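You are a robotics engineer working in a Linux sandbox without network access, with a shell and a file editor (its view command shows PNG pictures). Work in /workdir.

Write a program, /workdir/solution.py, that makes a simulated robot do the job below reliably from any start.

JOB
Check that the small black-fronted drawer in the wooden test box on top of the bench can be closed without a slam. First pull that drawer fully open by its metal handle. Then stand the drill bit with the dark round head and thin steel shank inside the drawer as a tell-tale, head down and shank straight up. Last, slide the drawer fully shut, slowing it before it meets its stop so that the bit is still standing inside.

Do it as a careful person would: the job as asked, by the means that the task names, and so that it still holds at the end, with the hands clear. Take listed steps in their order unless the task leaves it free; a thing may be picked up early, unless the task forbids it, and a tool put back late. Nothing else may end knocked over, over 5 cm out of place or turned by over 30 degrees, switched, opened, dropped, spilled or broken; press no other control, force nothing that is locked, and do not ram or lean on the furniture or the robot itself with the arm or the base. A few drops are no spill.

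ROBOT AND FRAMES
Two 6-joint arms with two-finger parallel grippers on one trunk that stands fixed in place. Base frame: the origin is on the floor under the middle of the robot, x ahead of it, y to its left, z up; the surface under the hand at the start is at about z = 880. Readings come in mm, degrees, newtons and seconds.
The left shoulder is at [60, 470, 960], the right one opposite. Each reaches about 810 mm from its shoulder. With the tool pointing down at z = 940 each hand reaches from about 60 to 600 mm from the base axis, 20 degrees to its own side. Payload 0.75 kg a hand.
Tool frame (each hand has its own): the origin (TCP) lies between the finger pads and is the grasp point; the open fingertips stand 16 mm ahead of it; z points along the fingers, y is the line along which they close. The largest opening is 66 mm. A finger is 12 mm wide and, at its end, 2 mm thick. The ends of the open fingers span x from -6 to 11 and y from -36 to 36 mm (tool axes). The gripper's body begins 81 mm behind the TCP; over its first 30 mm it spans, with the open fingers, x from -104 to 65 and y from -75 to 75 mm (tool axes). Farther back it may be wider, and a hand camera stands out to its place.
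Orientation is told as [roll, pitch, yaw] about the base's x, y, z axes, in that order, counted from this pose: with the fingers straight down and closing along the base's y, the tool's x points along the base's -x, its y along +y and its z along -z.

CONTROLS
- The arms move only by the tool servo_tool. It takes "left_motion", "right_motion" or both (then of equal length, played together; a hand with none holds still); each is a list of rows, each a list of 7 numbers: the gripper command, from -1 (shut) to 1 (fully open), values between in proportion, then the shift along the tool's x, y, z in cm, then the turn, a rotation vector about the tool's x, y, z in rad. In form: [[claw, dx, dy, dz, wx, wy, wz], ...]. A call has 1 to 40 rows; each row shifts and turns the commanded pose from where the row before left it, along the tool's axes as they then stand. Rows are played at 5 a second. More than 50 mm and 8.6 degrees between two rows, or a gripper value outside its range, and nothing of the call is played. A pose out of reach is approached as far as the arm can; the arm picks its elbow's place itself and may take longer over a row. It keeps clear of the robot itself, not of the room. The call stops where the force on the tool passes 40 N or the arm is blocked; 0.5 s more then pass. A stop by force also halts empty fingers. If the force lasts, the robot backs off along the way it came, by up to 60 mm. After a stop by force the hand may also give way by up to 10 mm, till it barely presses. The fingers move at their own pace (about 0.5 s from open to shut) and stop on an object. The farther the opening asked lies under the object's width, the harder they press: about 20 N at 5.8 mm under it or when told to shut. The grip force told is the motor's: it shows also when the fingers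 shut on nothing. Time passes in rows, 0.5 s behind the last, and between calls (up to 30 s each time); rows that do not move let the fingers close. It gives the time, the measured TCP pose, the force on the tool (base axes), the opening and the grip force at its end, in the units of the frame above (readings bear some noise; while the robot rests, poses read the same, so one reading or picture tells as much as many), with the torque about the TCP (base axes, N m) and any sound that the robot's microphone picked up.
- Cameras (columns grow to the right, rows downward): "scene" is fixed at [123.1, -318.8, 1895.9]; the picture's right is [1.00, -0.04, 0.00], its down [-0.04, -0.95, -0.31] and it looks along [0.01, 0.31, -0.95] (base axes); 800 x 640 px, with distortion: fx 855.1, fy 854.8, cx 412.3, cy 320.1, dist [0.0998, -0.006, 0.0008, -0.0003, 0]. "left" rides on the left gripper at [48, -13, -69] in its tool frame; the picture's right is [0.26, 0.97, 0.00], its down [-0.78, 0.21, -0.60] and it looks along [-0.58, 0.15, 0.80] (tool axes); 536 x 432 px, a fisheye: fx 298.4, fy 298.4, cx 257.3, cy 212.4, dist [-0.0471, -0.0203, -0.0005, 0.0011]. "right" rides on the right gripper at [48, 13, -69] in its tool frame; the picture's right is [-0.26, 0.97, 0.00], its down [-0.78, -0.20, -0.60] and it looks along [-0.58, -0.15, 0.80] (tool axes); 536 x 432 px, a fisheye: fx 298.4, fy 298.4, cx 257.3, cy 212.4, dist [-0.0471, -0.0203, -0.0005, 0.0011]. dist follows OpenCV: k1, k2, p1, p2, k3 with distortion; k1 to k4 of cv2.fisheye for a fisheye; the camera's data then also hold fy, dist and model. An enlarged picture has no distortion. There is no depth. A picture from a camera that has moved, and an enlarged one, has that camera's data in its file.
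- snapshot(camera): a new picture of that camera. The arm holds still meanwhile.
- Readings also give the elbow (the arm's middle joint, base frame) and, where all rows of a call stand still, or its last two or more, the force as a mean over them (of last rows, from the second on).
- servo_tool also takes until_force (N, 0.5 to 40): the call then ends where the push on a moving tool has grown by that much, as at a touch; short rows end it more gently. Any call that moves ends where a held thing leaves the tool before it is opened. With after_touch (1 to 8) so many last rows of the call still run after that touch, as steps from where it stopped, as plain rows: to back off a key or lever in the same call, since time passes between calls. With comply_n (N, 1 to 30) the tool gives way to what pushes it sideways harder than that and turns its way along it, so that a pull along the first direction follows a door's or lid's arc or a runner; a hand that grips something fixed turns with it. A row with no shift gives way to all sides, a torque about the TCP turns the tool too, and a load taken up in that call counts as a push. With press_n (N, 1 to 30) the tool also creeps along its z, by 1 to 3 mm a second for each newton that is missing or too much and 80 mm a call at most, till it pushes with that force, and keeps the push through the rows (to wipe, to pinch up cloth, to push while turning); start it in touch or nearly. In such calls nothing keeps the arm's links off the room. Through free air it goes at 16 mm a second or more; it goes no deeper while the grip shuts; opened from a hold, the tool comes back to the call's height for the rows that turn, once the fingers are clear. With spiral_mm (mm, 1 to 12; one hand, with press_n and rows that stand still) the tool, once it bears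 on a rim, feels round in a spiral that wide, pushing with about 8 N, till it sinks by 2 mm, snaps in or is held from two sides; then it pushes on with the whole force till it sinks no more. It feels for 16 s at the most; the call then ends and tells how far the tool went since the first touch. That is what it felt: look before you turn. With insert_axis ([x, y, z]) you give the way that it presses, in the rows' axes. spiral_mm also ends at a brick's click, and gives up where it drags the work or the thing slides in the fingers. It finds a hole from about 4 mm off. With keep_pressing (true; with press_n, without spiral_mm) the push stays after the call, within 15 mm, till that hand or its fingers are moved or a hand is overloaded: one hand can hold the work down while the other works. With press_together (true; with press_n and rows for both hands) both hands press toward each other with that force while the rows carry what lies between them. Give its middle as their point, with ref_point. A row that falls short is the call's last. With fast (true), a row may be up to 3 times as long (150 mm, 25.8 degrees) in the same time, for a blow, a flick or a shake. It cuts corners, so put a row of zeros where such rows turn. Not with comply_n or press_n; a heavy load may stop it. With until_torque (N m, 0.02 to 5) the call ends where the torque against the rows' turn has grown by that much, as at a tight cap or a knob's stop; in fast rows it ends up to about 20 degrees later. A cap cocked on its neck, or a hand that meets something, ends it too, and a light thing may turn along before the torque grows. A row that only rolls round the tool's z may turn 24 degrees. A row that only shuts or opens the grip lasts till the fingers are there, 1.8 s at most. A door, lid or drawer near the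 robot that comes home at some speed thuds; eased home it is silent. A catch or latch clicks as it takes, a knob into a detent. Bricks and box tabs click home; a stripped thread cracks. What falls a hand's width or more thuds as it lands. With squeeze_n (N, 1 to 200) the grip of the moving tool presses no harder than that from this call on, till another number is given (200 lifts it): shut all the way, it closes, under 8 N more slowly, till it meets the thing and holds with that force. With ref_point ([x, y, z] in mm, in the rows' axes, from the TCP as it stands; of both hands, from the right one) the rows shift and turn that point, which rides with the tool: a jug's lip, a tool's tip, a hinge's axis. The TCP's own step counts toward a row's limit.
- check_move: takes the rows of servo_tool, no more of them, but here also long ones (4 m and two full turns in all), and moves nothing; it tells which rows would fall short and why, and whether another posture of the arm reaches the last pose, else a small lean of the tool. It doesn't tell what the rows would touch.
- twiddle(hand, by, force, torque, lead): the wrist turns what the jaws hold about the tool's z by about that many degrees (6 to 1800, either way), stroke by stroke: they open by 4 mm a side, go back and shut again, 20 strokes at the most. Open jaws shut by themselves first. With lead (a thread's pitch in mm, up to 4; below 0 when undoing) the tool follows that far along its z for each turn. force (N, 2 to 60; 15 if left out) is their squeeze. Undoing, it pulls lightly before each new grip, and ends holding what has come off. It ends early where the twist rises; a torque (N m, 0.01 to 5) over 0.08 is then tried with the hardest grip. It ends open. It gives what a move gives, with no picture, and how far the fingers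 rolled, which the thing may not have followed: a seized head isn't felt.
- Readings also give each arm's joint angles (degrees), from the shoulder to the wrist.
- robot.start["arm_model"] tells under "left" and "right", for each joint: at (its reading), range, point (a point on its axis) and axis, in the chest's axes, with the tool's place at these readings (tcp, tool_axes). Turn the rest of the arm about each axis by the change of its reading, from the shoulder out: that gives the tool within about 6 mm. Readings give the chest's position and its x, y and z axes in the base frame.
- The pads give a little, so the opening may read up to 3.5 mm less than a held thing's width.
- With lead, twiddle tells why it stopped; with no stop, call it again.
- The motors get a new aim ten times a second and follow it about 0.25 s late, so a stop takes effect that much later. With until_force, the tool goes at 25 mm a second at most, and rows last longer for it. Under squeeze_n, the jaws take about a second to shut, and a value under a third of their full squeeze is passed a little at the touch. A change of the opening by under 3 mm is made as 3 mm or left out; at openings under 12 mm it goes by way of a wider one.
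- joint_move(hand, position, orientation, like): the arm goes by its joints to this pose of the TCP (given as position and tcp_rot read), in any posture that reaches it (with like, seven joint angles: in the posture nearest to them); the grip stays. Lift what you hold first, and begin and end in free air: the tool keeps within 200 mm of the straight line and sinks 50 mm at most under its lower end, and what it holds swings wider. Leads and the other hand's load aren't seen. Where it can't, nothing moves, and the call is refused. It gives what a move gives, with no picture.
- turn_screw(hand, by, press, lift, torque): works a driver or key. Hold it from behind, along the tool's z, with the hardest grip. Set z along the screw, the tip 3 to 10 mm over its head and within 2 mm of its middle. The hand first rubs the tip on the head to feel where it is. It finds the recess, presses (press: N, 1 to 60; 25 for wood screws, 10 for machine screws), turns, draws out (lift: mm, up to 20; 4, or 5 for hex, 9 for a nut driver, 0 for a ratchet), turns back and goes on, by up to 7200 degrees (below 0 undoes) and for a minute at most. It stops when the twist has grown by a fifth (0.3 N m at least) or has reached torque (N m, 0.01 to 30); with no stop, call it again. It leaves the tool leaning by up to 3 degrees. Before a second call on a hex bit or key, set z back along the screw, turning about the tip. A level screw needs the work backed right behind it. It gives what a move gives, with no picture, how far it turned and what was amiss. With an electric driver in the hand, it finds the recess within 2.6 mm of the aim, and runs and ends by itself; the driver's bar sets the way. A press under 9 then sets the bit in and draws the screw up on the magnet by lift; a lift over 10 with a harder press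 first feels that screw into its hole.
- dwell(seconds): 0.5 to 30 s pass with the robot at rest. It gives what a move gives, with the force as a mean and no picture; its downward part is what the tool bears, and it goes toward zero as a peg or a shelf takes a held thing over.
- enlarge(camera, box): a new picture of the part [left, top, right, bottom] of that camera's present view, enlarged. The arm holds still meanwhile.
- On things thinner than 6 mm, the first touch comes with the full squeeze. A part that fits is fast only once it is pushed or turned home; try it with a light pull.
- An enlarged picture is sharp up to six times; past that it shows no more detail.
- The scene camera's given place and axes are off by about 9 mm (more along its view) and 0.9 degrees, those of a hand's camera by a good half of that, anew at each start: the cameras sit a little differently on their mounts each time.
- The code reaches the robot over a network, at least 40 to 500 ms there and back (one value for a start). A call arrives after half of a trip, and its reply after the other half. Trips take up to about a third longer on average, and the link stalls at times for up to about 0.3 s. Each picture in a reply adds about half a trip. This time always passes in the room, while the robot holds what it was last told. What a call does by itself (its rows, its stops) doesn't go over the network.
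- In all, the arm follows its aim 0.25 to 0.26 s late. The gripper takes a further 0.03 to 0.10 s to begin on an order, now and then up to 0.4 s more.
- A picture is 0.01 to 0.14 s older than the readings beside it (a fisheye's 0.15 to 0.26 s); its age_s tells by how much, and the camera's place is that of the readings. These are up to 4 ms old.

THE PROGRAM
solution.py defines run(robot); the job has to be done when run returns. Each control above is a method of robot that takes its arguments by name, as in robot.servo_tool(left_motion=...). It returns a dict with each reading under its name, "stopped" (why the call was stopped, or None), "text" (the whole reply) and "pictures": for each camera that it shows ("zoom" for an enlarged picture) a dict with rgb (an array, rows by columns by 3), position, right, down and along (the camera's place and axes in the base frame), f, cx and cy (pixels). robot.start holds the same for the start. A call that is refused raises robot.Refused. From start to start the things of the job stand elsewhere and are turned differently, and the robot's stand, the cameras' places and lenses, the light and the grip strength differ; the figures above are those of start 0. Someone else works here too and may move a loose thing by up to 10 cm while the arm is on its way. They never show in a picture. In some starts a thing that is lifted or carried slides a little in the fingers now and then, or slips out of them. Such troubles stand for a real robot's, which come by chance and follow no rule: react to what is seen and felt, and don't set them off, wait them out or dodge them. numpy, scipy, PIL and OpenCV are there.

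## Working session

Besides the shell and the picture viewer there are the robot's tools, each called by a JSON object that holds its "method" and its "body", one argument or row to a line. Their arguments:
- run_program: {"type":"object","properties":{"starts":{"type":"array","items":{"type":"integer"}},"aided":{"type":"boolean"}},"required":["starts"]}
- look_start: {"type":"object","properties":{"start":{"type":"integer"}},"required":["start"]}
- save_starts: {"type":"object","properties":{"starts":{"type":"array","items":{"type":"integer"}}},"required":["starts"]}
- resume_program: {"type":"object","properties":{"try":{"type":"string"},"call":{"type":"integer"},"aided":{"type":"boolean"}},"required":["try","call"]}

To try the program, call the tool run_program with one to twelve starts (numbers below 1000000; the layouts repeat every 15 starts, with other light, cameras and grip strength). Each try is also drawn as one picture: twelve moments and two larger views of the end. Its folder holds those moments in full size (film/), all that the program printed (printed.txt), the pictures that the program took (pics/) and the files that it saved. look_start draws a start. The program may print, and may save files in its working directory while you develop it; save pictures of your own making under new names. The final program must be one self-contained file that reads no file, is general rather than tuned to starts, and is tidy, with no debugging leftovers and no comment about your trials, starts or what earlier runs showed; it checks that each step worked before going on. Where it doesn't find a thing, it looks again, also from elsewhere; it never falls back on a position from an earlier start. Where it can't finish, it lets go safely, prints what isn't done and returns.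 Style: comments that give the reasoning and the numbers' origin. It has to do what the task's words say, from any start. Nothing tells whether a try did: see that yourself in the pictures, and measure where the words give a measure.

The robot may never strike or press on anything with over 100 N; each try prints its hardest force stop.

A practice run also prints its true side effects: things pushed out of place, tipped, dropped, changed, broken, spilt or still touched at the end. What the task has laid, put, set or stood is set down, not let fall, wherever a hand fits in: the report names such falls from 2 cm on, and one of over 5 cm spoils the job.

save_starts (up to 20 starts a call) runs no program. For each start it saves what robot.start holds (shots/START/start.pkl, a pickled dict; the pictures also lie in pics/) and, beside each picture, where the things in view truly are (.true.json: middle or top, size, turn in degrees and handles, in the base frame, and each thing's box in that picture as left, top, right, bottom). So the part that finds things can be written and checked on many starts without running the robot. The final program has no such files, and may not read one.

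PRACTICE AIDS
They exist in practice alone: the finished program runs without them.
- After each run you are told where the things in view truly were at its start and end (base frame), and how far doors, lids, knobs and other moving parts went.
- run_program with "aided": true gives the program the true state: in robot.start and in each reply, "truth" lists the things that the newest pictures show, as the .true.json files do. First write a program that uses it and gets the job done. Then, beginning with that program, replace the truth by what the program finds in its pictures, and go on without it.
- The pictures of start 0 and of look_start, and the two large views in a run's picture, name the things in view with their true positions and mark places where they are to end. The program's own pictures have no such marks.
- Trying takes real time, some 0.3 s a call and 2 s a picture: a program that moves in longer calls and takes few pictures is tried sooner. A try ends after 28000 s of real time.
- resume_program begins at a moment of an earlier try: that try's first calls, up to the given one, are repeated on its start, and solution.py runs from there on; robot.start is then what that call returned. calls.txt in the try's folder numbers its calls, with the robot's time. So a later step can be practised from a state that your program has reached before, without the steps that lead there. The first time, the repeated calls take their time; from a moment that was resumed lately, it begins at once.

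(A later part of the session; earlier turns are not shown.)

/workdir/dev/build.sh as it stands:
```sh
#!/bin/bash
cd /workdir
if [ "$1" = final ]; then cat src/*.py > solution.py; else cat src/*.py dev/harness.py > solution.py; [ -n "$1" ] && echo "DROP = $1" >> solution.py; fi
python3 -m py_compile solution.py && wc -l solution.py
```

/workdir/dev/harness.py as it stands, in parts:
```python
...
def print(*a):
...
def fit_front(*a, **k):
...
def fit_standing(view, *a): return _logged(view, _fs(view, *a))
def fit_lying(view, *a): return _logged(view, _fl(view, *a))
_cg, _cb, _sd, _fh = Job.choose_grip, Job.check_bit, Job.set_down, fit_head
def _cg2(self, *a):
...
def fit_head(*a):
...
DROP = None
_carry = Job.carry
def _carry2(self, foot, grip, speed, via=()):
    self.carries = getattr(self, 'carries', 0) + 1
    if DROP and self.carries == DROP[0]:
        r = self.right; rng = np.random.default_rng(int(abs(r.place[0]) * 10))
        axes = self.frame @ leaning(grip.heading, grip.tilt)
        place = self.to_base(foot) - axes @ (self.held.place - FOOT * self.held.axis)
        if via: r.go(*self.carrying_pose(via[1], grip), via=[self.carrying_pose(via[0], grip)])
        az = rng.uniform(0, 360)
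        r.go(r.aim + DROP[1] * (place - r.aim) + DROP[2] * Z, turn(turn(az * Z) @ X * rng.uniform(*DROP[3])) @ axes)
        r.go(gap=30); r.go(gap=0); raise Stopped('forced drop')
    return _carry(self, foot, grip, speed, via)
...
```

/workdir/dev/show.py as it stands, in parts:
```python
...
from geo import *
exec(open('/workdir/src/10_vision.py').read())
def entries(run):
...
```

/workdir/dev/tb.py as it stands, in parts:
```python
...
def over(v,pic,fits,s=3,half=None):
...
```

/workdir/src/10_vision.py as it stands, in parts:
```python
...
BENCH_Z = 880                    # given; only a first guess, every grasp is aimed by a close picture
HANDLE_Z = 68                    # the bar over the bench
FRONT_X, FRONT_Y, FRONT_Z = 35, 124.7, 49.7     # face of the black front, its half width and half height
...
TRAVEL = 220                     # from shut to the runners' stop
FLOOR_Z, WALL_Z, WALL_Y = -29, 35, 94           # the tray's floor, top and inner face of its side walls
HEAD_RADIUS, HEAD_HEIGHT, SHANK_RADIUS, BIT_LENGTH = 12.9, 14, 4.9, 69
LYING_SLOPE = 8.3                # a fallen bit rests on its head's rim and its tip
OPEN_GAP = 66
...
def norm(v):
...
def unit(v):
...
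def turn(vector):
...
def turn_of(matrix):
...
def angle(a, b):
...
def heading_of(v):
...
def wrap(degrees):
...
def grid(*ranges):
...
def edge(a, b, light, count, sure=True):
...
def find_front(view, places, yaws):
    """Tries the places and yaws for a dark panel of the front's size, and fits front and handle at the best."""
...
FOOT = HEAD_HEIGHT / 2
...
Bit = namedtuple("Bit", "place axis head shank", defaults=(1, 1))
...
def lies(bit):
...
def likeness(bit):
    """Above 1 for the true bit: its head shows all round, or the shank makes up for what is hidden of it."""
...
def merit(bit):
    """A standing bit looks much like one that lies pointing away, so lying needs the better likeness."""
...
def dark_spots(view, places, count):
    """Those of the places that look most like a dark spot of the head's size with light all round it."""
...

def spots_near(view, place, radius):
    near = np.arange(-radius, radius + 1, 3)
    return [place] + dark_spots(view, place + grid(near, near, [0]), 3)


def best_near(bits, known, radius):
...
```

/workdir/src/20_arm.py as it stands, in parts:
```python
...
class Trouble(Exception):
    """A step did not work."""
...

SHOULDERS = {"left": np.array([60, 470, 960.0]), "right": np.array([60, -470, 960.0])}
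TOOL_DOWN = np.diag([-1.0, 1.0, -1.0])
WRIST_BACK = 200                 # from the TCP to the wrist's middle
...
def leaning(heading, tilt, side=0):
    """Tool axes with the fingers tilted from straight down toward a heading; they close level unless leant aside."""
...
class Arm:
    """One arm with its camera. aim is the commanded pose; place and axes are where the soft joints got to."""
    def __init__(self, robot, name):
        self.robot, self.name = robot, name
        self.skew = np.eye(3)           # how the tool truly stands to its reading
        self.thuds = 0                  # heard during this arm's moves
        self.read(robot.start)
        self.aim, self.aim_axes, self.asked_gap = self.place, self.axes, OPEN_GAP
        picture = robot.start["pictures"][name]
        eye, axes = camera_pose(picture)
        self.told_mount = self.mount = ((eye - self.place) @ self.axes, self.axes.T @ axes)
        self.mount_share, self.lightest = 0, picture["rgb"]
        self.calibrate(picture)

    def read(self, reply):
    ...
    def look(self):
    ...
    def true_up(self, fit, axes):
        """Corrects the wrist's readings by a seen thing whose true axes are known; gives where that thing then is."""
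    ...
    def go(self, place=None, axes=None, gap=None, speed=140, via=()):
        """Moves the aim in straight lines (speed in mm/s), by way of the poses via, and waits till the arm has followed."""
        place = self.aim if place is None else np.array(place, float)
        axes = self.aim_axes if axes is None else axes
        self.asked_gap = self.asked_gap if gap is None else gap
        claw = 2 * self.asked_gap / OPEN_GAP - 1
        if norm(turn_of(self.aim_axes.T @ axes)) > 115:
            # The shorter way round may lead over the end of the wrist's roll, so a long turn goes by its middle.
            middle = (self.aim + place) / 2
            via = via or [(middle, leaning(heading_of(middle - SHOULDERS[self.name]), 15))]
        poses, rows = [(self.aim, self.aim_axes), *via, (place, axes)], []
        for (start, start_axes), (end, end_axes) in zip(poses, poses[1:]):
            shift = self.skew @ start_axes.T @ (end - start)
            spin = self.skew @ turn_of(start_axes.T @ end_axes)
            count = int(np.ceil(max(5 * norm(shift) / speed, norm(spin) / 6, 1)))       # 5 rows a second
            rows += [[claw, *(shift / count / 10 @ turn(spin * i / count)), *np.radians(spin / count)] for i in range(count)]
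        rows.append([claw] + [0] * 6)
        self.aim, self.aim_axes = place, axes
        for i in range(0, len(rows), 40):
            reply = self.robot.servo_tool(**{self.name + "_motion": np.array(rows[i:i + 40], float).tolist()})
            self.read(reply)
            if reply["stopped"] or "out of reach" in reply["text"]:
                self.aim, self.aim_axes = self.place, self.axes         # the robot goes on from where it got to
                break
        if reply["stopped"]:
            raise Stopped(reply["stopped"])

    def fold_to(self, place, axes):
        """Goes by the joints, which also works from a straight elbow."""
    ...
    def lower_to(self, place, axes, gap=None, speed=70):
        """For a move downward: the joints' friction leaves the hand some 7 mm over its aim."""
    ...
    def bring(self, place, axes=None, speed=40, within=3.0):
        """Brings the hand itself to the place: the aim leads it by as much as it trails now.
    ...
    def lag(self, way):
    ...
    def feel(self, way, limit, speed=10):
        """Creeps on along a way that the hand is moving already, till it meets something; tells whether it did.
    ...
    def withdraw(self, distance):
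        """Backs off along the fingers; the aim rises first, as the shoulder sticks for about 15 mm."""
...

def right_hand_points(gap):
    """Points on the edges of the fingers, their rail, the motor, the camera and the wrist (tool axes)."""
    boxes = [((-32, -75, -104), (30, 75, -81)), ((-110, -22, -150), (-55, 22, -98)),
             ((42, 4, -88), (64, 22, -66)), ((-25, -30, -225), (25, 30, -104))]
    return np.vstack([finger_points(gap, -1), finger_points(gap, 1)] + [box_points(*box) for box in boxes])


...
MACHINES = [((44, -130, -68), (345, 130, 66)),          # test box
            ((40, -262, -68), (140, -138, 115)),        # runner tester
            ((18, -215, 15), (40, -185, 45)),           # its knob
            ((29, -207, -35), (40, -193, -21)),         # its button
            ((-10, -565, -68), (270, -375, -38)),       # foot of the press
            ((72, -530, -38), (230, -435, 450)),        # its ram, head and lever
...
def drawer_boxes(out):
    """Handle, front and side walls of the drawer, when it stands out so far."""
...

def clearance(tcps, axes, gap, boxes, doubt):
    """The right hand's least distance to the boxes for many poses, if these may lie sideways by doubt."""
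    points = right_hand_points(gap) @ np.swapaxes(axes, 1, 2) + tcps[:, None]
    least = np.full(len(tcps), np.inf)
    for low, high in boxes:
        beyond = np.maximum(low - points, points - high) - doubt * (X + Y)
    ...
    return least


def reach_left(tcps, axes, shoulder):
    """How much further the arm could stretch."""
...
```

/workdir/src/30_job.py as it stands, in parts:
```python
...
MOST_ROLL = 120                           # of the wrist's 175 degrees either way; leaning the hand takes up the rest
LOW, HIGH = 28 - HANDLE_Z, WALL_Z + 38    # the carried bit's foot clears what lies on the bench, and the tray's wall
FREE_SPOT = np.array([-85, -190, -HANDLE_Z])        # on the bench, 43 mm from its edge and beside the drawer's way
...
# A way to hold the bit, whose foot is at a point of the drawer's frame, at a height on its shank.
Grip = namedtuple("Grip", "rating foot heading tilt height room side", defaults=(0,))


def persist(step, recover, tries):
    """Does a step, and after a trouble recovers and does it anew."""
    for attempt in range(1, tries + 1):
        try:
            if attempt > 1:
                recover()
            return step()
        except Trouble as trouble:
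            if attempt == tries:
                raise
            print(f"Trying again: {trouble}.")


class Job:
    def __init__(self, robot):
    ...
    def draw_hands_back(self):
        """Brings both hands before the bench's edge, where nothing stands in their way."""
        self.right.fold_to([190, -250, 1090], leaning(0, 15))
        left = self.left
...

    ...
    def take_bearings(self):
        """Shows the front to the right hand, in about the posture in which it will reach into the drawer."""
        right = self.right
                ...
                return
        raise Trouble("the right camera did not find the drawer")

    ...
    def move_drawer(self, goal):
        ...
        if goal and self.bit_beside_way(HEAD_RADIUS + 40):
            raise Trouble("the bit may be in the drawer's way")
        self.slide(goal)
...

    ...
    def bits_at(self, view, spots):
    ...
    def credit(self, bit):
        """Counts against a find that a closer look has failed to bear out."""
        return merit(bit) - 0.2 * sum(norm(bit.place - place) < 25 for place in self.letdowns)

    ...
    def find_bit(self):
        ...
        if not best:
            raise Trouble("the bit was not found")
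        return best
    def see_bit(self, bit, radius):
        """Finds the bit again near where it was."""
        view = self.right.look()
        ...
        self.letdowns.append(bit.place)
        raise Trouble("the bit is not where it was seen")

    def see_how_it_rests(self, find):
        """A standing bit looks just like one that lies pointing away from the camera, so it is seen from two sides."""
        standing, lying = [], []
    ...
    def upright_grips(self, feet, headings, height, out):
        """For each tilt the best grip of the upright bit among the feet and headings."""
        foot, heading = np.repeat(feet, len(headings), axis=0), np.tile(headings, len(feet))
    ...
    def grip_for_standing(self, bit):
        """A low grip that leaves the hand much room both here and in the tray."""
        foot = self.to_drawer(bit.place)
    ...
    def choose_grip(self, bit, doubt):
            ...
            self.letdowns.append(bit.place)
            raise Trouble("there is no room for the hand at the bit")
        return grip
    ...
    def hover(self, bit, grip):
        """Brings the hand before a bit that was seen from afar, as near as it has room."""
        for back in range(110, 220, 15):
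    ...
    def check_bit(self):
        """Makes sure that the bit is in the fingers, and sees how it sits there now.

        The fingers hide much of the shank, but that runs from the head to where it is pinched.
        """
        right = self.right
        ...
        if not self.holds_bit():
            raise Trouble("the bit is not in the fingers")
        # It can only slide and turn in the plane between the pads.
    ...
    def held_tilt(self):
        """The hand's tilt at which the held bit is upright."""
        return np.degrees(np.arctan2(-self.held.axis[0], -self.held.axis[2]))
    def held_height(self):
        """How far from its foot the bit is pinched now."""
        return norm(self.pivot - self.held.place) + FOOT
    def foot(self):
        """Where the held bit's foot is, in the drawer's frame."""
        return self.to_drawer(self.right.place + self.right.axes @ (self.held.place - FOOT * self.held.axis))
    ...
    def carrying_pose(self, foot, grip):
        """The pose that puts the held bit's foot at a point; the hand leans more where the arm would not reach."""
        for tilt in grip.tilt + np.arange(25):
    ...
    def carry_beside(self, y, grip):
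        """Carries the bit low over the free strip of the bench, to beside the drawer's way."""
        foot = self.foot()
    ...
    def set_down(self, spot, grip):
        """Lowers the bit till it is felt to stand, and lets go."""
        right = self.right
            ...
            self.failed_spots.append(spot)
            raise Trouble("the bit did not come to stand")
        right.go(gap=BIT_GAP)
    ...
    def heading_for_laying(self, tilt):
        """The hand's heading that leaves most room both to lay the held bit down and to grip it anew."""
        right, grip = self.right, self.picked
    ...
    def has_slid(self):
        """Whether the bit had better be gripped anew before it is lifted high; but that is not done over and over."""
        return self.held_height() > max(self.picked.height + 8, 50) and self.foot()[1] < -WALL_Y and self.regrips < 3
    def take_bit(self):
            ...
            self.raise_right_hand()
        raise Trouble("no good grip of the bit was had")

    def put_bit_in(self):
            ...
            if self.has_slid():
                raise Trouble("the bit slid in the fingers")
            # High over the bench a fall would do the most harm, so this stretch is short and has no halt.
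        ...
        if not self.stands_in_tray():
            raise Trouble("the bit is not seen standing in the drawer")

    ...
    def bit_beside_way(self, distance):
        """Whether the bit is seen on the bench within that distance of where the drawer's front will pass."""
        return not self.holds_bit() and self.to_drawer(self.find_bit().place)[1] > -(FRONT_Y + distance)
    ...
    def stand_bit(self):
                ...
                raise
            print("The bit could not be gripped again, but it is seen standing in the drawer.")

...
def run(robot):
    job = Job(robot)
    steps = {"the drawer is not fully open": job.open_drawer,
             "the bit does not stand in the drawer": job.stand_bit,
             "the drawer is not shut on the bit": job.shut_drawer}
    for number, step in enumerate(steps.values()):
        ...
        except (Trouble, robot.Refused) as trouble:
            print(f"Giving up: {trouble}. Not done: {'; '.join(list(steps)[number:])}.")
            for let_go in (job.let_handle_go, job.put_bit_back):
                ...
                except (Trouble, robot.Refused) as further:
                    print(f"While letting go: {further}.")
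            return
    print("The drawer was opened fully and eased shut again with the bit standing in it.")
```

View /workdir/runs/043_start204/film.png

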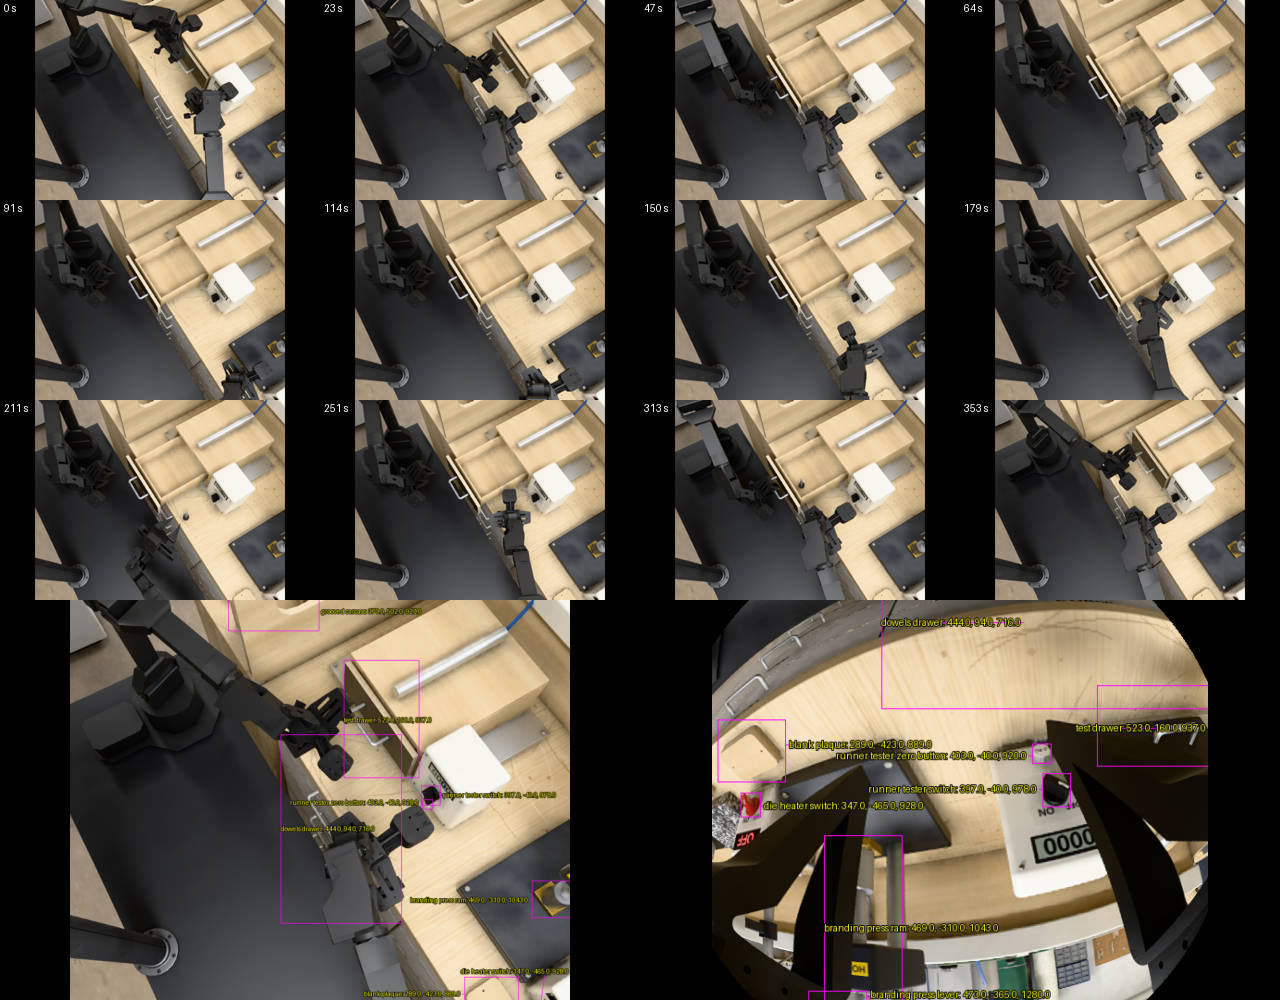

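```bash
cd /workdir && python3 - <<'E'
def patch(p, pairs):
    s=open(p).read()
    for a,b in pairs:
        assert s.count(a)==1,(p,s.count(a),a)
        s=s.replace(a,b)
    open(p,'w').write(s)
patch('src/10_vision.py',[('''def spots_near(view, place, radius):''','''def bits_at(view, spots, may_lie):
    # From afar a small lean can't be told from the wrist's error.
    bits = [fit_standing(view, spot, Z)._replace(axis=Z) for spot in spots]
    if may_lie:
        bits += [fit_lying(view, spot, np.arange(0, 360, 30)) for spot in spots]
    return bits


def bits_on(view, places, may_lie):
    """What looks like the bit on those of the places that lie near enough to be seen well."""
    return bits_at(view, dark_spots(view, places[norm(places - view.eye) < 430], 8), may_lie)


def spots_near(view, place, radius):''')])
patch('src/20_arm.py',[
('''SHOULDERS = {"left"''','''def persist(step, recover, tries):
    """Does a step, and after a trouble recovers and does it anew."""
    for attempt in range(1, tries + 1):
        try:
            if attempt > 1:
                recover()
            return step()
        except Trouble as trouble:
            if attempt == tries:
                raise
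            print(f"Trying again: {trouble}.")


SHOULDERS = {"left"'''),
('''        self.robot, self.name = robot, name
''','''        self.robot, self.name, self.shoulder = robot, name, SHOULDERS[name]
'''),
('heading_of(middle - SHOULDERS[self.name])','heading_of(middle - self.shoulder)'),
('''def right_hand_points(gap):
    """Points on the edges of the fingers, their rail, the motor, the camera and the wrist (tool axes)."""
    boxes = [((-32, -75, -104), (30, 75, -81)), ((-110, -22, -150), (-55, 22, -98)),
             ((42, 4, -88), (64, 22, -66)), ((-25, -30, -225), (25, 30, -104))]
''','''def hand_points(gap, eye):
    """Points on the edges of the fingers, their rail, the motor, the camera and the wrist (tool axes)."""
    boxes = [((-32, -75, -104), (30, 75, -81)), ((-110, -22, -150), (-55, 22, -98)),
             (eye + (-6, -9, -19), eye + (16, 9, 3)), ((-25, -30, -225), (25, 30, -104))]
'''),
('''def clearance(tcps, axes, gap, boxes, doubt):
    """The right hand's least distance to the boxes for many poses, if these may lie sideways by doubt."""
    points = right_hand_points(gap) @ np.swapaxes(axes, 1, 2) + tcps[:, None]
    least = np.full(len(tcps), np.inf)
''','''def forearm_points(tcps, axes, shoulder):
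    """Seen from above the arm runs straight from wrist to shoulder; these points lie on its flank toward the bench."""
    wrists = tcps - WRIST_BACK * axes[..., 2]
    ways = unit((shoulder - wrists) * (X + Y))
    flanks = wrists + 30 * np.sign(shoulder[1]) * np.cross(ways, Z)
    return flanks[:, None] + np.arange(0, 300, 20)[:, None] * ways[:, None]


def clearance(points, boxes, doubt):
    """The least distance to the boxes for each set of points, if the boxes may lie sideways by doubt."""
    least = np.full(len(points), np.inf)
''')])
E
rm src/30_job.py
cat > src/30_drawer.py <<'E'
# ---------------------------------------------------------------------------- working the drawer
# The handle is pinched across its bar from 40 degrees off the upright: one finger goes down between bar and
# front, and the camera looks on from the left.
HANDLE_AXES = leaning(0, 40) @ turn(90 * Z)
HANDLE_PINCH = np.array([3, 0, 5.0])      # the middle of the pads (tool axes)
HANDLE_GAP = 44                           # leaves 17 mm beside the bar, and 9 mm between fingertip and front


class Drawer:
    """The drawer as one arm sees and works it."""

    def __init__(self, arm):
        self.arm = arm
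        self.frame = None       # its axes
        self.shut = None        # where the handle is when it is shut
        self.handle = None      # where the handle is now
        self.in_hand = False    # whether the fingers may be about the handle

    @property
    def out(self):
        """How far the drawer stands out."""
        return 0 if self.shut is None else (self.shut - self.handle) @ self.frame[:, 0]

    def find(self):
        arm = self.arm
        places = grid(np.arange(280, 600, 10), np.arange(-100, 300, 10), BENCH_Z + HANDLE_Z + np.array([-15, 0, 15]))
        for y, heading, tilt in ((140, 0, 52), (200, -15, 42), (100, 15, 45), (60, -15, 52)):
            arm.go([195, y, 1085], leaning(heading, tilt))
            front = find_front(arm.look(), places, np.arange(-24, 25, 8))
            if front:
                # The wrist's readings are off by up to 6 degrees, so a smaller skew says that the box stands square.
                yaw = turn_of(front.axes)[2]
                self.frame = turn((yaw if abs(yaw) > 8 else 0) * Z)
                self.handle = arm.true_up(front, self.frame)
                return
        raise Trouble("the drawer was not found")

    def see_front(self, doubt):
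        front = fit_front(self.arm.look(), self.handle, self.frame, doubt)
        if front:
            self.handle = self.arm.true_up(front, self.frame)
        return front

    def find_again(self):
        """Looks for the front where it should be, then from beside and all along the drawer's way."""
        arm = self.arm
        if self.see_front(25):
            return
        places = self.handle + grid(np.arange(-60, 240, 8), [-15, 0, 15], [-15, 0, 15]) @ self.frame.T
        for shift in ([0, 0, 25], [-20, 30, 0]):
            arm.go(arm.aim + shift)
            front = find_front(arm.look(), places, [turn_of(self.frame)[2]])
            if front:
                self.handle = arm.true_up(front, self.frame)
                return
        raise Trouble("the drawer's front was not seen from near")

    def handle_pose(self, back):
        axes = self.frame @ HANDLE_AXES
        # From a little below the fingers' line, the bar is seen against the black front.
        return self.handle - axes @ (HANDLE_PINCH + back * Z) - min(back / 4, 10) * Z, axes

    def grip(self):
        """Closes in on the handle and aims anew from a picture at each stop, since the arm's errors change."""
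        arm = self.arm
        arm.go(*self.handle_pose(95))
        self.find_again()
        self.in_hand = True
        arm.lower_to(*self.handle_pose(45), gap=HANDLE_GAP)
        self.see_front(8)
        arm.lower_to(*self.handle_pose(20), speed=40)
        self.see_front(4)
        if self.shut is None:
            self.shut = self.handle
        arm.bring(*self.handle_pose(0), speed=30)
        arm.go(gap=0)
        self.check_grip()

    def check_grip(self):
        if not 3.5 < self.arm.gap < 13:         # the 10 mm bar reads 7 to 10 between the soft pads
            raise Trouble("the handle is not in the fingers")
        self.handle = self.arm.place + self.arm.axes @ HANDLE_PINCH

    def slide(self, goal):
        """Slides the held drawer to the stop at which it stands out by goal, ever more slowly."""
        arm, side = self.arm, self.frame[:, 1]
        sense = 1 if goal else -1
        way, strain = -sense * self.frame[:, 0], arm.lag(side)
        # At 45 mm/s no jolt could tip the bit: with its heavy head that takes about 300 mm/s.
        for short_of, speed in ((160, 45), (115, 45), (70, 45), (30, 30), (10, 12)):
            step = sense * (goal - self.out) - short_of
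            if step > 0:
                # Sideways the aim follows where the runners lead the hand.
                arm.go(arm.aim + step * way - (arm.lag(side) - strain) * side, speed=speed)
                self.check_grip()
                if arm.lag(way) > 22:
                    arm.go(arm.aim - 14 * way, speed=20)
                    raise Trouble("the drawer sticks")
        # The joints move in jerks of several times the speed asked, and the stop is heard from about 30 mm/s on.
        for tries_left in (2, 1, 0):
            thuds = arm.thuds
            stopped = arm.feel(way, 45, speed=3)
            self.check_grip()
            if not stopped:
                raise Trouble("the drawer's stop was not felt")
            if arm.thuds == thuds:
                return
            print("The drawer was heard at its stop.")
            if tries_left:
                arm.go(arm.aim - 32 * way, speed=15)
                arm.go(arm.aim + 14 * way, speed=10)        # takes up the joints' slack again

    def let_go(self):
        if self.in_hand:
            self.arm.go(gap=HANDLE_GAP)
            self.arm.withdraw(85)
            self.in_hand = False

    def check_at(self, goal):
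        self.find_again()
        # Pictures of the shut drawer agree to about 1.5 mm; over its whole way the arm's errors change by up to 5 mm.
        if self.out < TRAVEL - 9 if goal else self.out > 3.5:
            raise Trouble(f"the drawer stands out by {self.out:.0f} mm")


E
cat > src/40_carrier.py <<'E'
# ---------------------------------------------------------------------------- handling the bit
BIT_PINCH, BIT_GAP = np.array([2, 0, 7.0]), 32
# The lower the shank is pinched, the further it can slide before it is lost. At 36 mm the fingertips
# are still 10 mm over the head; at 52 mm the hand has more room over the tray's walls.
PINCH_HEIGHTS = (36, 44, 52)
LYING_HEIGHT = 46                         # on a lying bit, a finger that leans over the head must still miss it
TILTS = np.arange(12, 51, 2.0)
MOST_ROLL = 120                           # of the wrist's 175 degrees either way; leaning the hand takes up the rest
MOST_ASKEW = 26                           # let go so far askew, the bit rocks onto its head: it tips from 33 degrees on
LOW, HIGH = 28 - HANDLE_Z, WALL_Z + 38    # the carried bit's foot clears what lies on the bench, and the tray's wall

# A way to hold the bit, whose foot is at a point of the drawer's frame, at a height on its shank.
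Grip = namedtuple("Grip", "rating foot heading tilt height room side", defaults=(0,))
# Where a hand sets a fallen bit right: the spot to stand it on, the hand's heading and greatest tilt there, and
# the spot where there is room for it to lie, pinched 10 mm over the ground, whichever way it points.
Ground = namedtuple("Ground", "stand heading tilt lay")
# Beside the drawer's way and 43 mm from the bench's edge the hand can lie level, as its camera hangs before that edge.
BENCH = Ground(np.array([-85, -190, -HANDLE_Z]), 20, 98, np.array([-70, -215, 10 - HANDLE_Z]))
# Along the tray's middle the hand fits between the walls, with its camera 20 mm over the floor.
TRAY = Ground(np.array([-15, 0, FLOOR_Z]), 0, 62, np.array([-65, 0, 10 + FLOOR_Z]))


def cost_of(askew):
    """A bit set down up to 10 degrees askew hardly rocks; more is worth much room."""
    return 0.6 * abs(askew) + 10 * max(abs(askew) - 10, 0)


class Carrier:
    """An arm as it picks the bit up from its ground, carries it and sets it down."""

    def __init__(self, arm, drawer, ground):
        self.arm, self.drawer, self.ground = arm, drawer, ground
        self.mirror = -np.sign(arm.shoulder[1])         # headings and spots are written for the right arm
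        self.points = hand_points(BIT_GAP, arm.told_mount[0])
        self.origin = None      # the shut drawer's handle; each arm's readings are off in their own way
        self.held = None        # the bit in the hand's axes, while it is held
        self.picked = None      # the grip with which it was picked up
        self.pivot = None       # the point of the hand's at which its shank is pinched
        self.was_lying = False  # whether it lay when it was picked up
        self.letdowns = []      # where a closer look did not show the bit
        self.failed_spots = []  # where it could not be set down

    def to_base(self, points):
        return np.asarray(points, float) @ self.drawer.frame.T + self.origin

    def to_drawer(self, points):
        return (points - self.origin) @ self.drawer.frame

    def axes(self, heading, tilt, side=0):
        return self.drawer.frame @ leaning(heading, tilt, side)

    # ------------------------------------------------------------------------ seeing the bit from near
    def credit(self, bit):
        """Counts against a find that a closer look has failed to bear out."""
        return merit(bit) - 0.2 * sum(norm(bit.place - place) < 25 for place in self.letdowns)

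    def see_bit(self, bit, radius):
        """Finds the bit again near where it was."""
        view = self.arm.look()
        spots = spots_near(view, bit.place, radius)
        if lies(bit):
            bits = [fit_lying(view, spot, heading_of(bit.axis) + np.array([-15, 0, 15])) for spot in spots]
        else:
            bits = [fit_standing(view, spot, bit.axis) for spot in spots]
        best = best_near(bits, bit, radius)
        if likeness(best) > 0.85:
            return best
        if self.ground is TRAY and radius < 20:
            return bit          # on the last stretch the tray's wall may hide the head
        self.letdowns.append(bit.place)
        raise Trouble("the bit is not where it was seen")

    def see_how_it_rests(self, find):
        """A standing bit looks just like one that lies pointing away from the camera, so it is seen from two sides."""
        standing, lying = [], []
        for aside in (35, -35):
            heading = self.outward(self.to_drawer(find.place)) + aside
            self.hover(find._replace(axis=Z), Grip(0, None, heading, 25, PINCH_HEIGHTS[0], 0))
            view = self.arm.look()
            bits = bits_at(view, spots_near(view, find.place, 55), may_lie=True)
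            standing.append(best_near([bit for bit in bits if not lies(bit)], find, 55))
            lying.append(best_near([bit for bit in bits if lies(bit)], find, 55))
        lead = sum(map(likeness, lying)) - sum(map(likeness, standing))
        same_way = angle(lying[0].axis, lying[1].axis) < 25
        return max(lying if lead > (0 if same_way else 0.4) else standing, key=likeness)

    # ------------------------------------------------------------------------ choosing the grip
    def outward(self, points):
        """The heading from the shoulder to points of the drawer's frame."""
        return heading_of(points - self.to_drawer(self.arm.shoulder))

    def rate_poses(self, tcps, axes, out):
        """High for an arm that is far from everything, with the elbow bent. Also gives the room itself."""
        shoulder = self.to_drawer(self.arm.shoulder)
        points = np.hstack([self.points @ np.swapaxes(axes, 1, 2) + tcps[:, None], forearm_points(tcps, axes, shoulder)])
        room = clearance(points, MACHINES + drawer_boxes(out), 8)
        strain = np.maximum(16 - reach_left(tcps, axes, shoulder), 0)
        return np.minimum.reduce([room, 6 + room / 3, 11 + room / 12]) - strain ** 2 / 60, room     # more counts ever less

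    def upright_grips(self, feet, headings, height, out):
        """For each tilt the best grip of the upright bit among the feet and headings."""
        foot, heading = np.repeat(feet, len(headings), axis=0), self.mirror * np.tile(headings, len(feet))
        best = []
        for tilt in TILTS:
            axes = leaning(heading, tilt)
            rating, room = self.rate_poses(foot + height * Z - axes @ BIT_PINCH, axes, out)
            rating -= np.abs(heading - self.outward(foot)) / 40 + abs(tilt - 26) / 8
            i = np.argmax(rating)
            best.append(Grip(rating[i], foot[i], heading[i], tilt, height, room[i]))
        return best

    def places_in_tray(self, height):
        spots = grid(np.arange(-125, -49, 15), self.mirror * np.arange(-44, 17, 10), [FLOOR_Z])
        spots = np.array([spot for spot in spots if all(norm(spot - failed) > 20 for failed in self.failed_spots)])
        return self.upright_grips(spots, np.arange(40, 91, 10.0), height, TRAVEL)

    def grip_for_standing(self, bit):
        """A low grip that leaves the hand much room both here and in the tray."""
        foot = np.append(self.to_drawer(bit.place)[:2], self.ground.stand[2])

        def rating(pair):
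            low, high = sorted(grip.rating for grip in pair)
            return low + high / 2 - cost_of(pair[0].tilt - pair[1].tilt) - pair[0].height / 4

        pairs = []
        for height in PINCH_HEIGHTS:
            picks = self.upright_grips(foot[None], np.arange(-60, 91, 5.0), height, self.drawer.out)
            pairs += itertools.product(picks, self.places_in_tray(height))
        return max(pairs, key=rating)[0]

    def grip_for_lying(self, bit, detour=9):
        """A grip across the shank. Only one with the head on the camera's side, and not tilted too far toward it, lets
        the hand stand the bit up; any other means laying it down once more, and so is rated lower by detour.
        """
        head, axis = self.to_drawer(bit.place), bit.axis @ self.drawer.frame
        flip, tilt, side = grid([0, 180], np.arange(-15, 36, 5), np.arange(-20, 21, 10)).T
        roll = wrap(heading_of(axis) + flip - self.outward(head))
        heading = self.outward(head) + roll
        axes = leaning(heading, tilt, side)
        tcps = head + (LYING_HEIGHT - FOOT) * axis - axes @ BIT_PINCH
        way_in = [self.rate_poses(tcps - back * axes[..., 2], axes, self.drawer.out) for back in (0, 55, 110)]
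        rating, room = np.min(way_in, axis=0)
        askew = 90 + LYING_SLOPE + tilt - self.ground.tilt
        rating -= np.abs(side) / 5 + np.abs(tilt) / 10 + detour * ((flip > 0) | (askew > MOST_ASKEW - 4))
        rating[(np.abs(roll) > MOST_ROLL) | ((flip > 0) & (tilt < 0))] = -np.inf
        i = np.argmax(rating)
        return Grip(rating[i], head - FOOT * axis, heading[i], tilt[i], LYING_HEIGHT, room[i], side[i])

    def choose_grip(self, bit, doubt):
        grip = self.grip_for_lying(bit) if lies(bit) else self.grip_for_standing(bit)
        if grip.room < -doubt:
            self.letdowns.append(bit.place)
            raise Trouble("there is no room for the hand at the bit")
        return grip

    # ------------------------------------------------------------------------ picking the bit up
    def bit_pose(self, bit, grip, back):
        axes = self.axes(grip.heading, grip.tilt, grip.side)
        # Coming in a little from below keeps the head well inside the picture.
        return bit.place + (grip.height - FOOT) * bit.axis - axes @ (BIT_PINCH + back * (Z - X / 8)), axes

    def hover(self, bit, grip):
        """Brings the hand before a bit that was seen from afar, as near as it has room."""
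        for back in range(110, 220, 15):
            place, axes = self.bit_pose(bit, grip, back)
            if self.rate_poses(self.to_drawer(place)[None], (self.drawer.frame.T @ axes)[None], self.drawer.out)[1][0] > 8:
                break
        self.arm.go(place, axes)

    def pick(self, bit, may_lie):
        arm = self.arm
        if may_lie:
            bit = self.see_how_it_rests(bit)
        # A find from afar may be 40 mm off, one from near 14 mm.
        self.hover(bit, self.choose_grip(bit, 40))
        bit = self.see_bit(bit, 55)
        grip = self.choose_grip(bit, 14)
        # If someone moves the bit meanwhile, the hand must not follow it sideways with the fingers beside it.
        for back, radius in ((55, 24), (30 if lies(bit) else 22, 12)):
            arm.lower_to(*self.bit_pose(bit, grip, back), gap=BIT_GAP, speed=25 + back)
            bit = self.see_bit(bit, radius)
        place, axes = self.bit_pose(bit, grip, 0)
        if lies(bit):       # the fingertips have to go right down to the ground
            arm.bring(place + 10 * Z, axes, speed=30)
            arm.feel(-Z, 25)
        else:
            arm.bring(place, axes, speed=30)
            bit = self.see_bit(bit, 9)._replace(axis=bit.axis)
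            if norm(self.bit_pose(bit, grip, 0)[0] - arm.place) > 3.5:
                arm.bring(*self.bit_pose(bit, grip, 0), speed=20)
        self.held = Bit((bit.place - arm.place) @ arm.axes, bit.axis @ arm.axes)
        self.picked, self.pivot, self.was_lying = grip, None, lies(bit)
        arm.go(gap=0)
        self.check_bit()
        if not lies(bit):
            self.origin = self.origin + (self.foot()[2] - grip.foot[2]) * Z     # the best measure of heights so far
        arm.go(arm.aim + 40 * Z, speed=20)
        self.check_bit()

    def holds_bit(self):
        return self.arm.asked_gap == 0 and 4 < self.arm.gap < 13        # the 10 mm shank reads 6 to 9

    def check_bit(self):
        """Makes sure that the bit is in the fingers, and sees how it sits there now.

        The fingers hide much of the shank, but that runs from the head to where it is pinched.
        """
        arm = self.arm
        view = arm.look()
        if not self.holds_bit():
            raise Trouble("the bit is not in the fingers")
        # It can only slide and turn in the plane between the pads.
        heads = self.held.place + grid(np.arange(-24, 33, 2), [0], np.arange(-24, 41, 2))
        spots = [arm.place + arm.axes @ self.held.place] + dark_spots(view, heads @ arm.axes.T + arm.place, 1)
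        best = max((fit_head(view, spot, arm.axes @ self.held.axis) for spot in spots), key=likeness)
        head = (best.place - arm.place) @ arm.axes
        if best.head < 0.6 or abs(head[1]) > 8 or norm(head - self.held.place) > 55:
            # It is before something as dark, or behind the tray's wall.
            head = self.held.place
        if self.pivot is None:
            self.pivot = head + (self.picked.height - FOOT) * self.held.axis
        self.held = Bit(head, unit(self.pivot - head))

    def held_tilt(self):
        """The hand's tilt at which the held bit is upright."""
        return np.degrees(np.arctan2(-self.held.axis[0], -self.held.axis[2]))

    def held_height(self):
        """How far from its foot the bit is pinched now."""
        return norm(self.pivot - self.held.place) + FOOT

    def foot(self):
        """Where the held bit's foot is, in the drawer's frame."""
        return self.to_drawer(self.arm.place + self.arm.axes @ (self.held.place - FOOT * self.held.axis))

    # ------------------------------------------------------------------------ carrying it and setting it down
    def carrying_pose(self, foot, grip):
        """The pose that puts the held bit's foot at a point; the hand leans more where the arm would not reach."""
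        for tilt in grip.tilt + np.arange(25):
            axes = self.axes(grip.heading, tilt)
            place = self.to_base(foot) - axes @ (self.held.place - FOOT * self.held.axis)
            if reach_left(place, axes, self.arm.shoulder) > -4:
                break
        return place, axes

    def carry(self, foot, grip, speed, via=()):
        self.arm.go(*self.carrying_pose(foot, grip), speed=speed, via=[self.carrying_pose(point, grip) for point in via])
        self.check_bit()

    def let_go(self):
        self.arm.go(gap=BIT_GAP)
        self.arm.withdraw(45)

    def set_down(self, spot, grip):
        """Lowers the bit till it is felt to stand, and lets go."""
        self.carry(spot + np.clip(self.foot()[2] - spot[2], 25, 40) * Z, grip, 40)
        self.carry(spot + 12 * Z, grip, 30)
        touched = self.arm.feel(-Z, 42)
        self.check_bit()
        # The heights that the arm reads are mostly good to 5 mm, so a touch well higher up is the hand's, not
        # the bit's. If that happens at one spot after the other, it is the reading that is off.
        if not touched or self.foot()[2] - spot[2] > min(10 + 6 * len(self.failed_spots), 22):
            self.failed_spots.append(spot)
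            raise Trouble("the bit did not come to stand")
        self.let_go()

    def set_right(self):
        """Stands the held bit on this hand's ground; where the grip does not allow that, lays it for a better one."""
        arm, grip, ground = self.arm, self.picked, self.ground
        # At this height the hand's body passes over the machines and the tray's walls.
        arm.go(self.to_base([*self.to_drawer(arm.aim)[:2], 30]), self.axes(grip.heading, max(grip.tilt, 0)), speed=60)
        arm.go(self.to_base([*ground.lay[:2], 30]), speed=80)
        self.check_bit()
        if 0 < self.held_tilt() < ground.tilt + MOST_ASKEW:
            arm.go(axes=self.axes(ground.heading, 20))
            self.set_down(ground.stand, grip._replace(heading=ground.heading, tilt=min(self.held_tilt() - 4, ground.tilt)))
        else:
            tilt = min(grip.tilt, 15)
            arm.go(axes=self.axes(self.heading_for_laying(tilt), tilt))
            arm.lower_to(self.to_base(ground.lay + 30 * Z), arm.aim_axes)
            arm.feel(-Z, 45)
            self.let_go()

    def heading_for_laying(self, tilt):
        """The hand's heading that leaves most room both to lay the held bit down and to grip it anew."""
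        spot = self.ground.lay
        headings = self.outward(spot) + np.arange(-MOST_ROLL, MOST_ROLL + 1, 15)
        axes = leaning(headings, tilt)
        now = self.rate_poses(spot - axes @ BIT_PINCH, axes, self.drawer.out)[0]
        pointings = heading_of(self.arm.axes @ self.held.axis) + headings - self.picked.heading
        later = [self.grip_for_lying(Bit(self.to_base(spot) - (LYING_HEIGHT - FOOT) * axis, axis), 99).rating
                 for axis in turn(np.outer(pointings, Z)) @ turn(LYING_SLOPE * Y) @ X]
        return headings[np.argmax(np.minimum(now, later))]

    def rise(self):
        """Takes the hand up from where it is, with the bit or without."""
        arm = self.arm
        if self.holds_bit():
            foot = self.foot()
            at_tray = foot[1] > -FRONT_Y and self.drawer.out > 50
            arm.go(arm.aim + max((HIGH if at_tray else LOW + 10) - foot[2], 0) * Z, speed=50)
        elif self.to_drawer(arm.place)[2] < 110:
            arm.withdraw(35)
            arm.go(arm.aim + max(115 - self.to_drawer(arm.aim)[2], 0) * Z, speed=80)


E
cat > src/50_job.py <<'E'
# ---------------------------------------------------------------------------- the job
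class Job:
    def __init__(self, robot):
        self.left, self.right = Arm(robot, "left"), Arm(robot, "right")
        self.drawer = Drawer(self.left)
        # Only the right arm reaches the bit on the bench, and only the left one comes at the tray from straight above.
        self.carrier, self.helper = Carrier(self.right, self.drawer, BENCH), Carrier(self.left, self.drawer, TRAY)
        self.left_waits = True  # by the handle, rather than over the tray
        self.may_lie = self.was_over_tray = False
        self.regrips = 0

    # ------------------------------------------------------------------------ getting ready
    def draw_hands_back(self):
        """Brings both hands before the bench's edge, where nothing stands in their way."""
        self.right.fold_to([190, -250, 1090], leaning(0, 15))
        left = self.left
        if left.place[1] > 340:
            # A tall partition may stand between this hand and the box, from about 170 mm before the shoulder
            # on. Turned sideways the hand reaches only 75 mm ahead, so it passes close by the shoulder.
            left.go([115, max(left.place[1] - 130, 340), 1090], leaning(-90, 0))
            left.go([115, 250, 1090], speed=60)

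    def take_bearings(self):
        """Shows the front to the right hand, in about the posture in which it will reach into the drawer."""
        carrier, drawer = self.carrier, self.drawer
        carrier.origin = drawer.handle
        self.left.go([170, 250, 1085])
        for place, heading in (([-110, -90, 70], 45), ([-140, -70, 80], 30)):
            self.right.go(carrier.to_base(place), carrier.axes(heading, 30))
            front = fit_front(self.right.look(), drawer.handle, drawer.frame, 35)
            if front:
                carrier.origin = self.right.true_up(front, drawer.frame)
                return
        raise Trouble("the right camera did not find the drawer")

    # ------------------------------------------------------------------------ the bit on the bench
    def watch_bench(self, x=-150, y=-280, heading=0):
        self.right.go(self.carrier.to_base([x, y, 140]), self.carrier.axes(heading, 20), gap=OPEN_GAP)

    def find_on_bench(self):
        """Looks from one place after the other till a find is beyond doubt; else the best one counts."""
        carrier = self.carrier
        bench = carrier.to_base(grid(np.arange(-150, 150, 5), np.arange(-650, 50, 5), [FOOT - HANDLE_Z]))
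        bits = []
        for lookout in ((-150, -280, 0), (-150, -480, 0), (-130, -230, 35), (-100, -380, -20)):
            self.watch_bench(*lookout)
            bits += bits_on(self.right.look(), bench, self.may_lie)
            best = max((bit for bit in bits if merit(bit) > 1), key=carrier.credit, default=None)
            if best and carrier.credit(best) > (1.15 if lies(best) else 1.25):
                break
        if not best:
            raise Trouble("the bit was not found")
        return best

    def has_slid(self):
        """Whether the bit had better be gripped anew before it is lifted high; but that is not done over and over."""
        carrier = self.carrier
        slid = carrier.held_height() > max(carrier.picked.height + 8, 50)
        return slid and carrier.foot()[1] < -WALL_Y and self.regrips < 3

    def take_bit(self):
        """Ends with the bit held upright and firmly in the right hand."""
        carrier = self.carrier
        if carrier.holds_bit():
            carrier.check_bit()
        for _ in range(6):
            if not carrier.holds_bit():
                carrier.pick(self.find_on_bench(), self.may_lie)
            if carrier.was_lying:
                carrier.set_right()
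            elif self.has_slid():
                self.regrips += 1
                still_there = norm(carrier.foot()[:2] - carrier.picked.foot[:2]) < 20
                grip = carrier.picked if still_there else carrier.picked._replace(foot=BENCH.stand, heading=30)
                carrier.set_down(grip.foot, grip._replace(tilt=carrier.held_tilt()))
            else:
                return
            carrier.rise()
        raise Trouble("no good grip of the bit was had")

    def carry_beside(self, y, grip):
        """Carries the bit low over the free strip of the bench, to beside the drawer's way."""
        carrier = self.carrier
        foot = carrier.foot()
        if foot[0] > -40:
            carrier.carry([-60, foot[1], LOW], carrier.picked, 80)
        carrier.carry([-60, y, LOW], grip, 80)

    def carry_into_tray(self):
        carrier = self.carrier
        self.take_bit()
        grip = max(carrier.places_in_tray(carrier.held_height()),
                   key=lambda grip: grip.rating - cost_of(grip.tilt - carrier.held_tilt()))
        over_wall = []
        if carrier.foot()[1] < -WALL_Y:
            self.carry_beside(-160, grip)
            if self.has_slid():
                raise Trouble("the bit slid in the fingers")
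            # High over the bench a fall would do the most harm, so this stretch is short and has no halt.
            over_wall = [[-60, -150, HIGH], [-60, -70, HIGH]]
        self.was_over_tray = True
        carrier.carry(grip.foot + 45 * Z, grip, 130, via=over_wall)
        carrier.set_down(grip.foot, grip)

    # ------------------------------------------------------------------------ the bit in the tray
    def find_in_tray(self):
        """Takes the right hand out of the way, and looks down into the tray with the left one."""
        helper = self.helper
        self.carrier.rise()
        self.watch_bench()
        if self.left_waits:
            self.left_waits = False
            self.left.go(self.left.aim + 60 * Z)
        else:
            helper.rise()
        floor = helper.to_base(grid(np.arange(-170, 50, 4), np.arange(-WALL_Y, WALL_Y, 4), [FLOOR_Z + FOOT]))
        for place, heading in (([-85, 55, 125], -90), ([-90, -20, 125], -20), ([-100, -10, 125], -140)):
            self.left.go(helper.to_base(place), helper.axes(heading, 15), gap=OPEN_GAP)
            best = max(bits_on(self.left.look(), floor, self.may_lie), key=merit, default=None)
            if best and merit(best) > 0.95:
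                return best
        return None

    def stands_in_tray(self):
        bit = self.find_in_tray()
        return bit is not None and not lies(bit)

    def wait_by_handle(self):
        """Takes the left hand back over the front."""
        if not self.left_waits:
            place, axes = self.drawer.handle_pose(95)
            self.left.go(place + 70 * Y + 60 * Z, axes)
            self.left.go(place + 70 * Y)
            self.left_waits = True

    def put_bit_in(self):
        carrier, helper = self.carrier, self.helper
        if self.was_over_tray and not carrier.holds_bit() and not helper.holds_bit():
            fallen = self.find_in_tray()
            if fallen:      # even if it has landed on its head, it is taken up and set down properly
                self.watch_bench(y=-480)
                helper.pick(fallen, may_lie=True)
        if helper.holds_bit():
            helper.set_right()
        else:
            self.wait_by_handle()
            self.carry_into_tray()
        if not self.stands_in_tray():
            raise Trouble("the bit is not seen standing in the drawer")

    def after_trouble_with_bit(self):
        self.may_lie = True
        for carrier in (self.carrier,) if self.left_waits else (self.carrier, self.helper):
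            carrier.rise()
            carrier.arm.go()        # a fresh reading tells whether it still holds the bit

    # ------------------------------------------------------------------------ the three steps
    def open_drawer(self):
        for step in (self.draw_hands_back, self.drawer.find, self.take_bearings):
            persist(step, lambda: None, 3)
        persist(self.clear_and_pull, self.drawer.let_go, 4)
        self.helper.origin = self.drawer.shut
        self.left.go(self.left.aim + 70 * Y)

    def bit_beside_way(self, distance):
        """Whether the bit is seen on the bench within that distance of where the drawer's front will pass."""
        carrier = self.carrier
        return not carrier.holds_bit() and carrier.to_drawer(self.find_on_bench().place)[1] > -(FRONT_Y + distance)

    def hold_bit_aside(self):
        self.take_bit()
        self.carry_beside(-195, self.carrier.picked._replace(heading=55))

    def clear_and_pull(self):
        # The hand reaches 75 mm to either side; where the open drawer would crowd it, the bit is picked up first.
        if self.bit_beside_way(75 + 30):
            persist(self.hold_bit_aside, self.after_trouble_with_bit, 8)
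        self.move_drawer(TRAVEL)

    def move_drawer(self, goal):
        self.wait_by_handle()
        self.drawer.grip()
        if goal and self.bit_beside_way(HEAD_RADIUS + 40):
            raise Trouble("the bit may be in the drawer's way")
        self.drawer.slide(goal)
        self.drawer.let_go()
        self.drawer.check_at(goal)

    def stand_bit(self):
        self.right.go()             # it may have held the bit all this while, so its opening is read anew
        try:
            persist(self.put_bit_in, self.after_trouble_with_bit, 10)
        except Trouble:
            if not self.was_over_tray or self.carrier.holds_bit() or self.helper.holds_bit() or not self.stands_in_tray():
                raise
            print("The bit could not be gripped again, but it is seen standing in the drawer.")

    def shut_drawer(self):
        persist(lambda: self.move_drawer(0), self.drawer.let_go, 4)

    def put_bit_away(self):
        """Frees the hands of the bit, if the job has to be given up."""
        for carrier in (self.carrier,) if self.left_waits else (self.carrier, self.helper):
            if carrier.origin is None:
                continue
            carrier.rise()
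            if carrier.holds_bit():
                ground = carrier.ground
                grip = carrier.picked._replace(heading=ground.heading, tilt=np.clip(carrier.held_tilt(), 0, 45))
                carrier.carry([*ground.stand[:2], max(carrier.foot()[2], LOW)], grip, 60)
                carrier.carry(ground.stand + 25 * Z, grip, 40)
                carrier.arm.feel(-Z, 55)
                carrier.let_go()


def run(robot):
    job = Job(robot)
    steps = {"the drawer is not fully open": job.open_drawer,
             "the bit does not stand in the drawer": job.stand_bit,
             "the drawer is not shut on the bit": job.shut_drawer}
    for number, step in enumerate(steps.values()):
        try:
            step()
        except (Trouble, robot.Refused) as trouble:
            print(f"Giving up: {trouble}. Not done: {'; '.join(list(steps)[number:])}.")
            for let_go in (job.drawer.let_go, job.put_bit_away):
                try:
                    let_go()
                except (Trouble, robot.Refused) as further:
                    print(f"While letting go: {further}.")
            return
    print("The drawer was opened fully and eased shut again with the bit standing in it.")
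E
python3 - <<'E'
p='/workdir/dev/harness.py'; s=open(p).read()
s=s.replace('Job.choose_grip','Carrier.choose_grip').replace('Job.check_bit','Carrier.check_bit').replace('Job.set_down','Carrier.set_down').replace('Job.carry','Carrier.carry')
s=s.replace("r = self.right; rng","r = self.arm; rng").replace("axes = self.frame @ leaning(grip.heading, grip.tilt)","axes = self.axes(grip.heading, grip.tilt)")
s=s.replace("if DROP and self.carries == DROP[0]:","""if DROP and self.arm.name == 'right' and not hasattr(self, 'dropped') and (self.carries == DROP[0] or DROP[0] == 'tray' and foot[1] > -90 and not via and foot[2] < 30):
        self.dropped = 1""")
open(p,'w').write(s)
E
dev/build.sh "('tray',0,0,(5,25))"; python3 -m pyflakes solution.py 2>/dev/null | head
```

```text
1433 solution.py
```

```bash
cd /workdir && cat > dev/patch.py <<'E'
def patch(p, pairs):
    p='/workdir/src/'+p
    s=open(p).read()
    for a,b in pairs:
        assert s.count(a)==1,(p,s.count(a),a)
        s=s.replace(a,b)
    open(p,'w').write(s)
E
python3 - <<'E'
import sys; sys.path.insert(0,'dev')
from patch import patch
patch('50_job.py',[
('''        for place, heading in (([-85, 55, 125], -90), ([-90, -20, 125], -20), ([-100, -10, 125], -140)):
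            self.left.go(helper.to_base(place), helper.axes(heading, 15), gap=OPEN_GAP)
            best = max(bits_on(self.left.look(), floor, self.may_lie), key=merit, default=None)
            if best and merit(best) > 0.95:
                return best
        return None

    def stands_in_tray(self):
        bit = self.find_in_tray()
''','''        for x, y, heading in ((-85, 55, -90), (-90, -20, -20), (-100, -10, -140)):
            self.left.go(helper.to_base([x, y, 125]), helper.axes(heading, 15), gap=OPEN_GAP)
            best = max(bits_on(self.left.look(), floor, self.may_lie), key=merit, default=None)
            if best and merit(best) > 0.95:
                return best
            self.may_lie = True
        return None

    def stands_in_tray(self):
        bit = self.find_in_tray()
        if bit and self.may_lie:
            bit = self.helper.see_how_it_rests(bit)
'''),
('''    def after_trouble_with_bit(self):
        self.may_lie = True
        for carrier in (self.carrier,) if self.left_waits else (self.carrier, self.helper):
''','''    def carriers_at_work(self):
        return [self.carrier] if self.left_waits else [self.carrier, self.helper]

    def after_trouble_with_bit(self):
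        self.may_lie = True
        for carrier in self.carriers_at_work():
'''),
('''        for carrier in (self.carrier,) if self.left_waits else (self.carrier, self.helper):
            if carrier.origin is None:
                continue
            carrier.rise()
''','''        if self.carrier.origin is None:
            return
        for carrier in self.carriers_at_work():
            carrier.rise()
'''),
])
E
dev/build.sh "('tray',0,0,(5,25))"
```

```text
1439 solution.py
```

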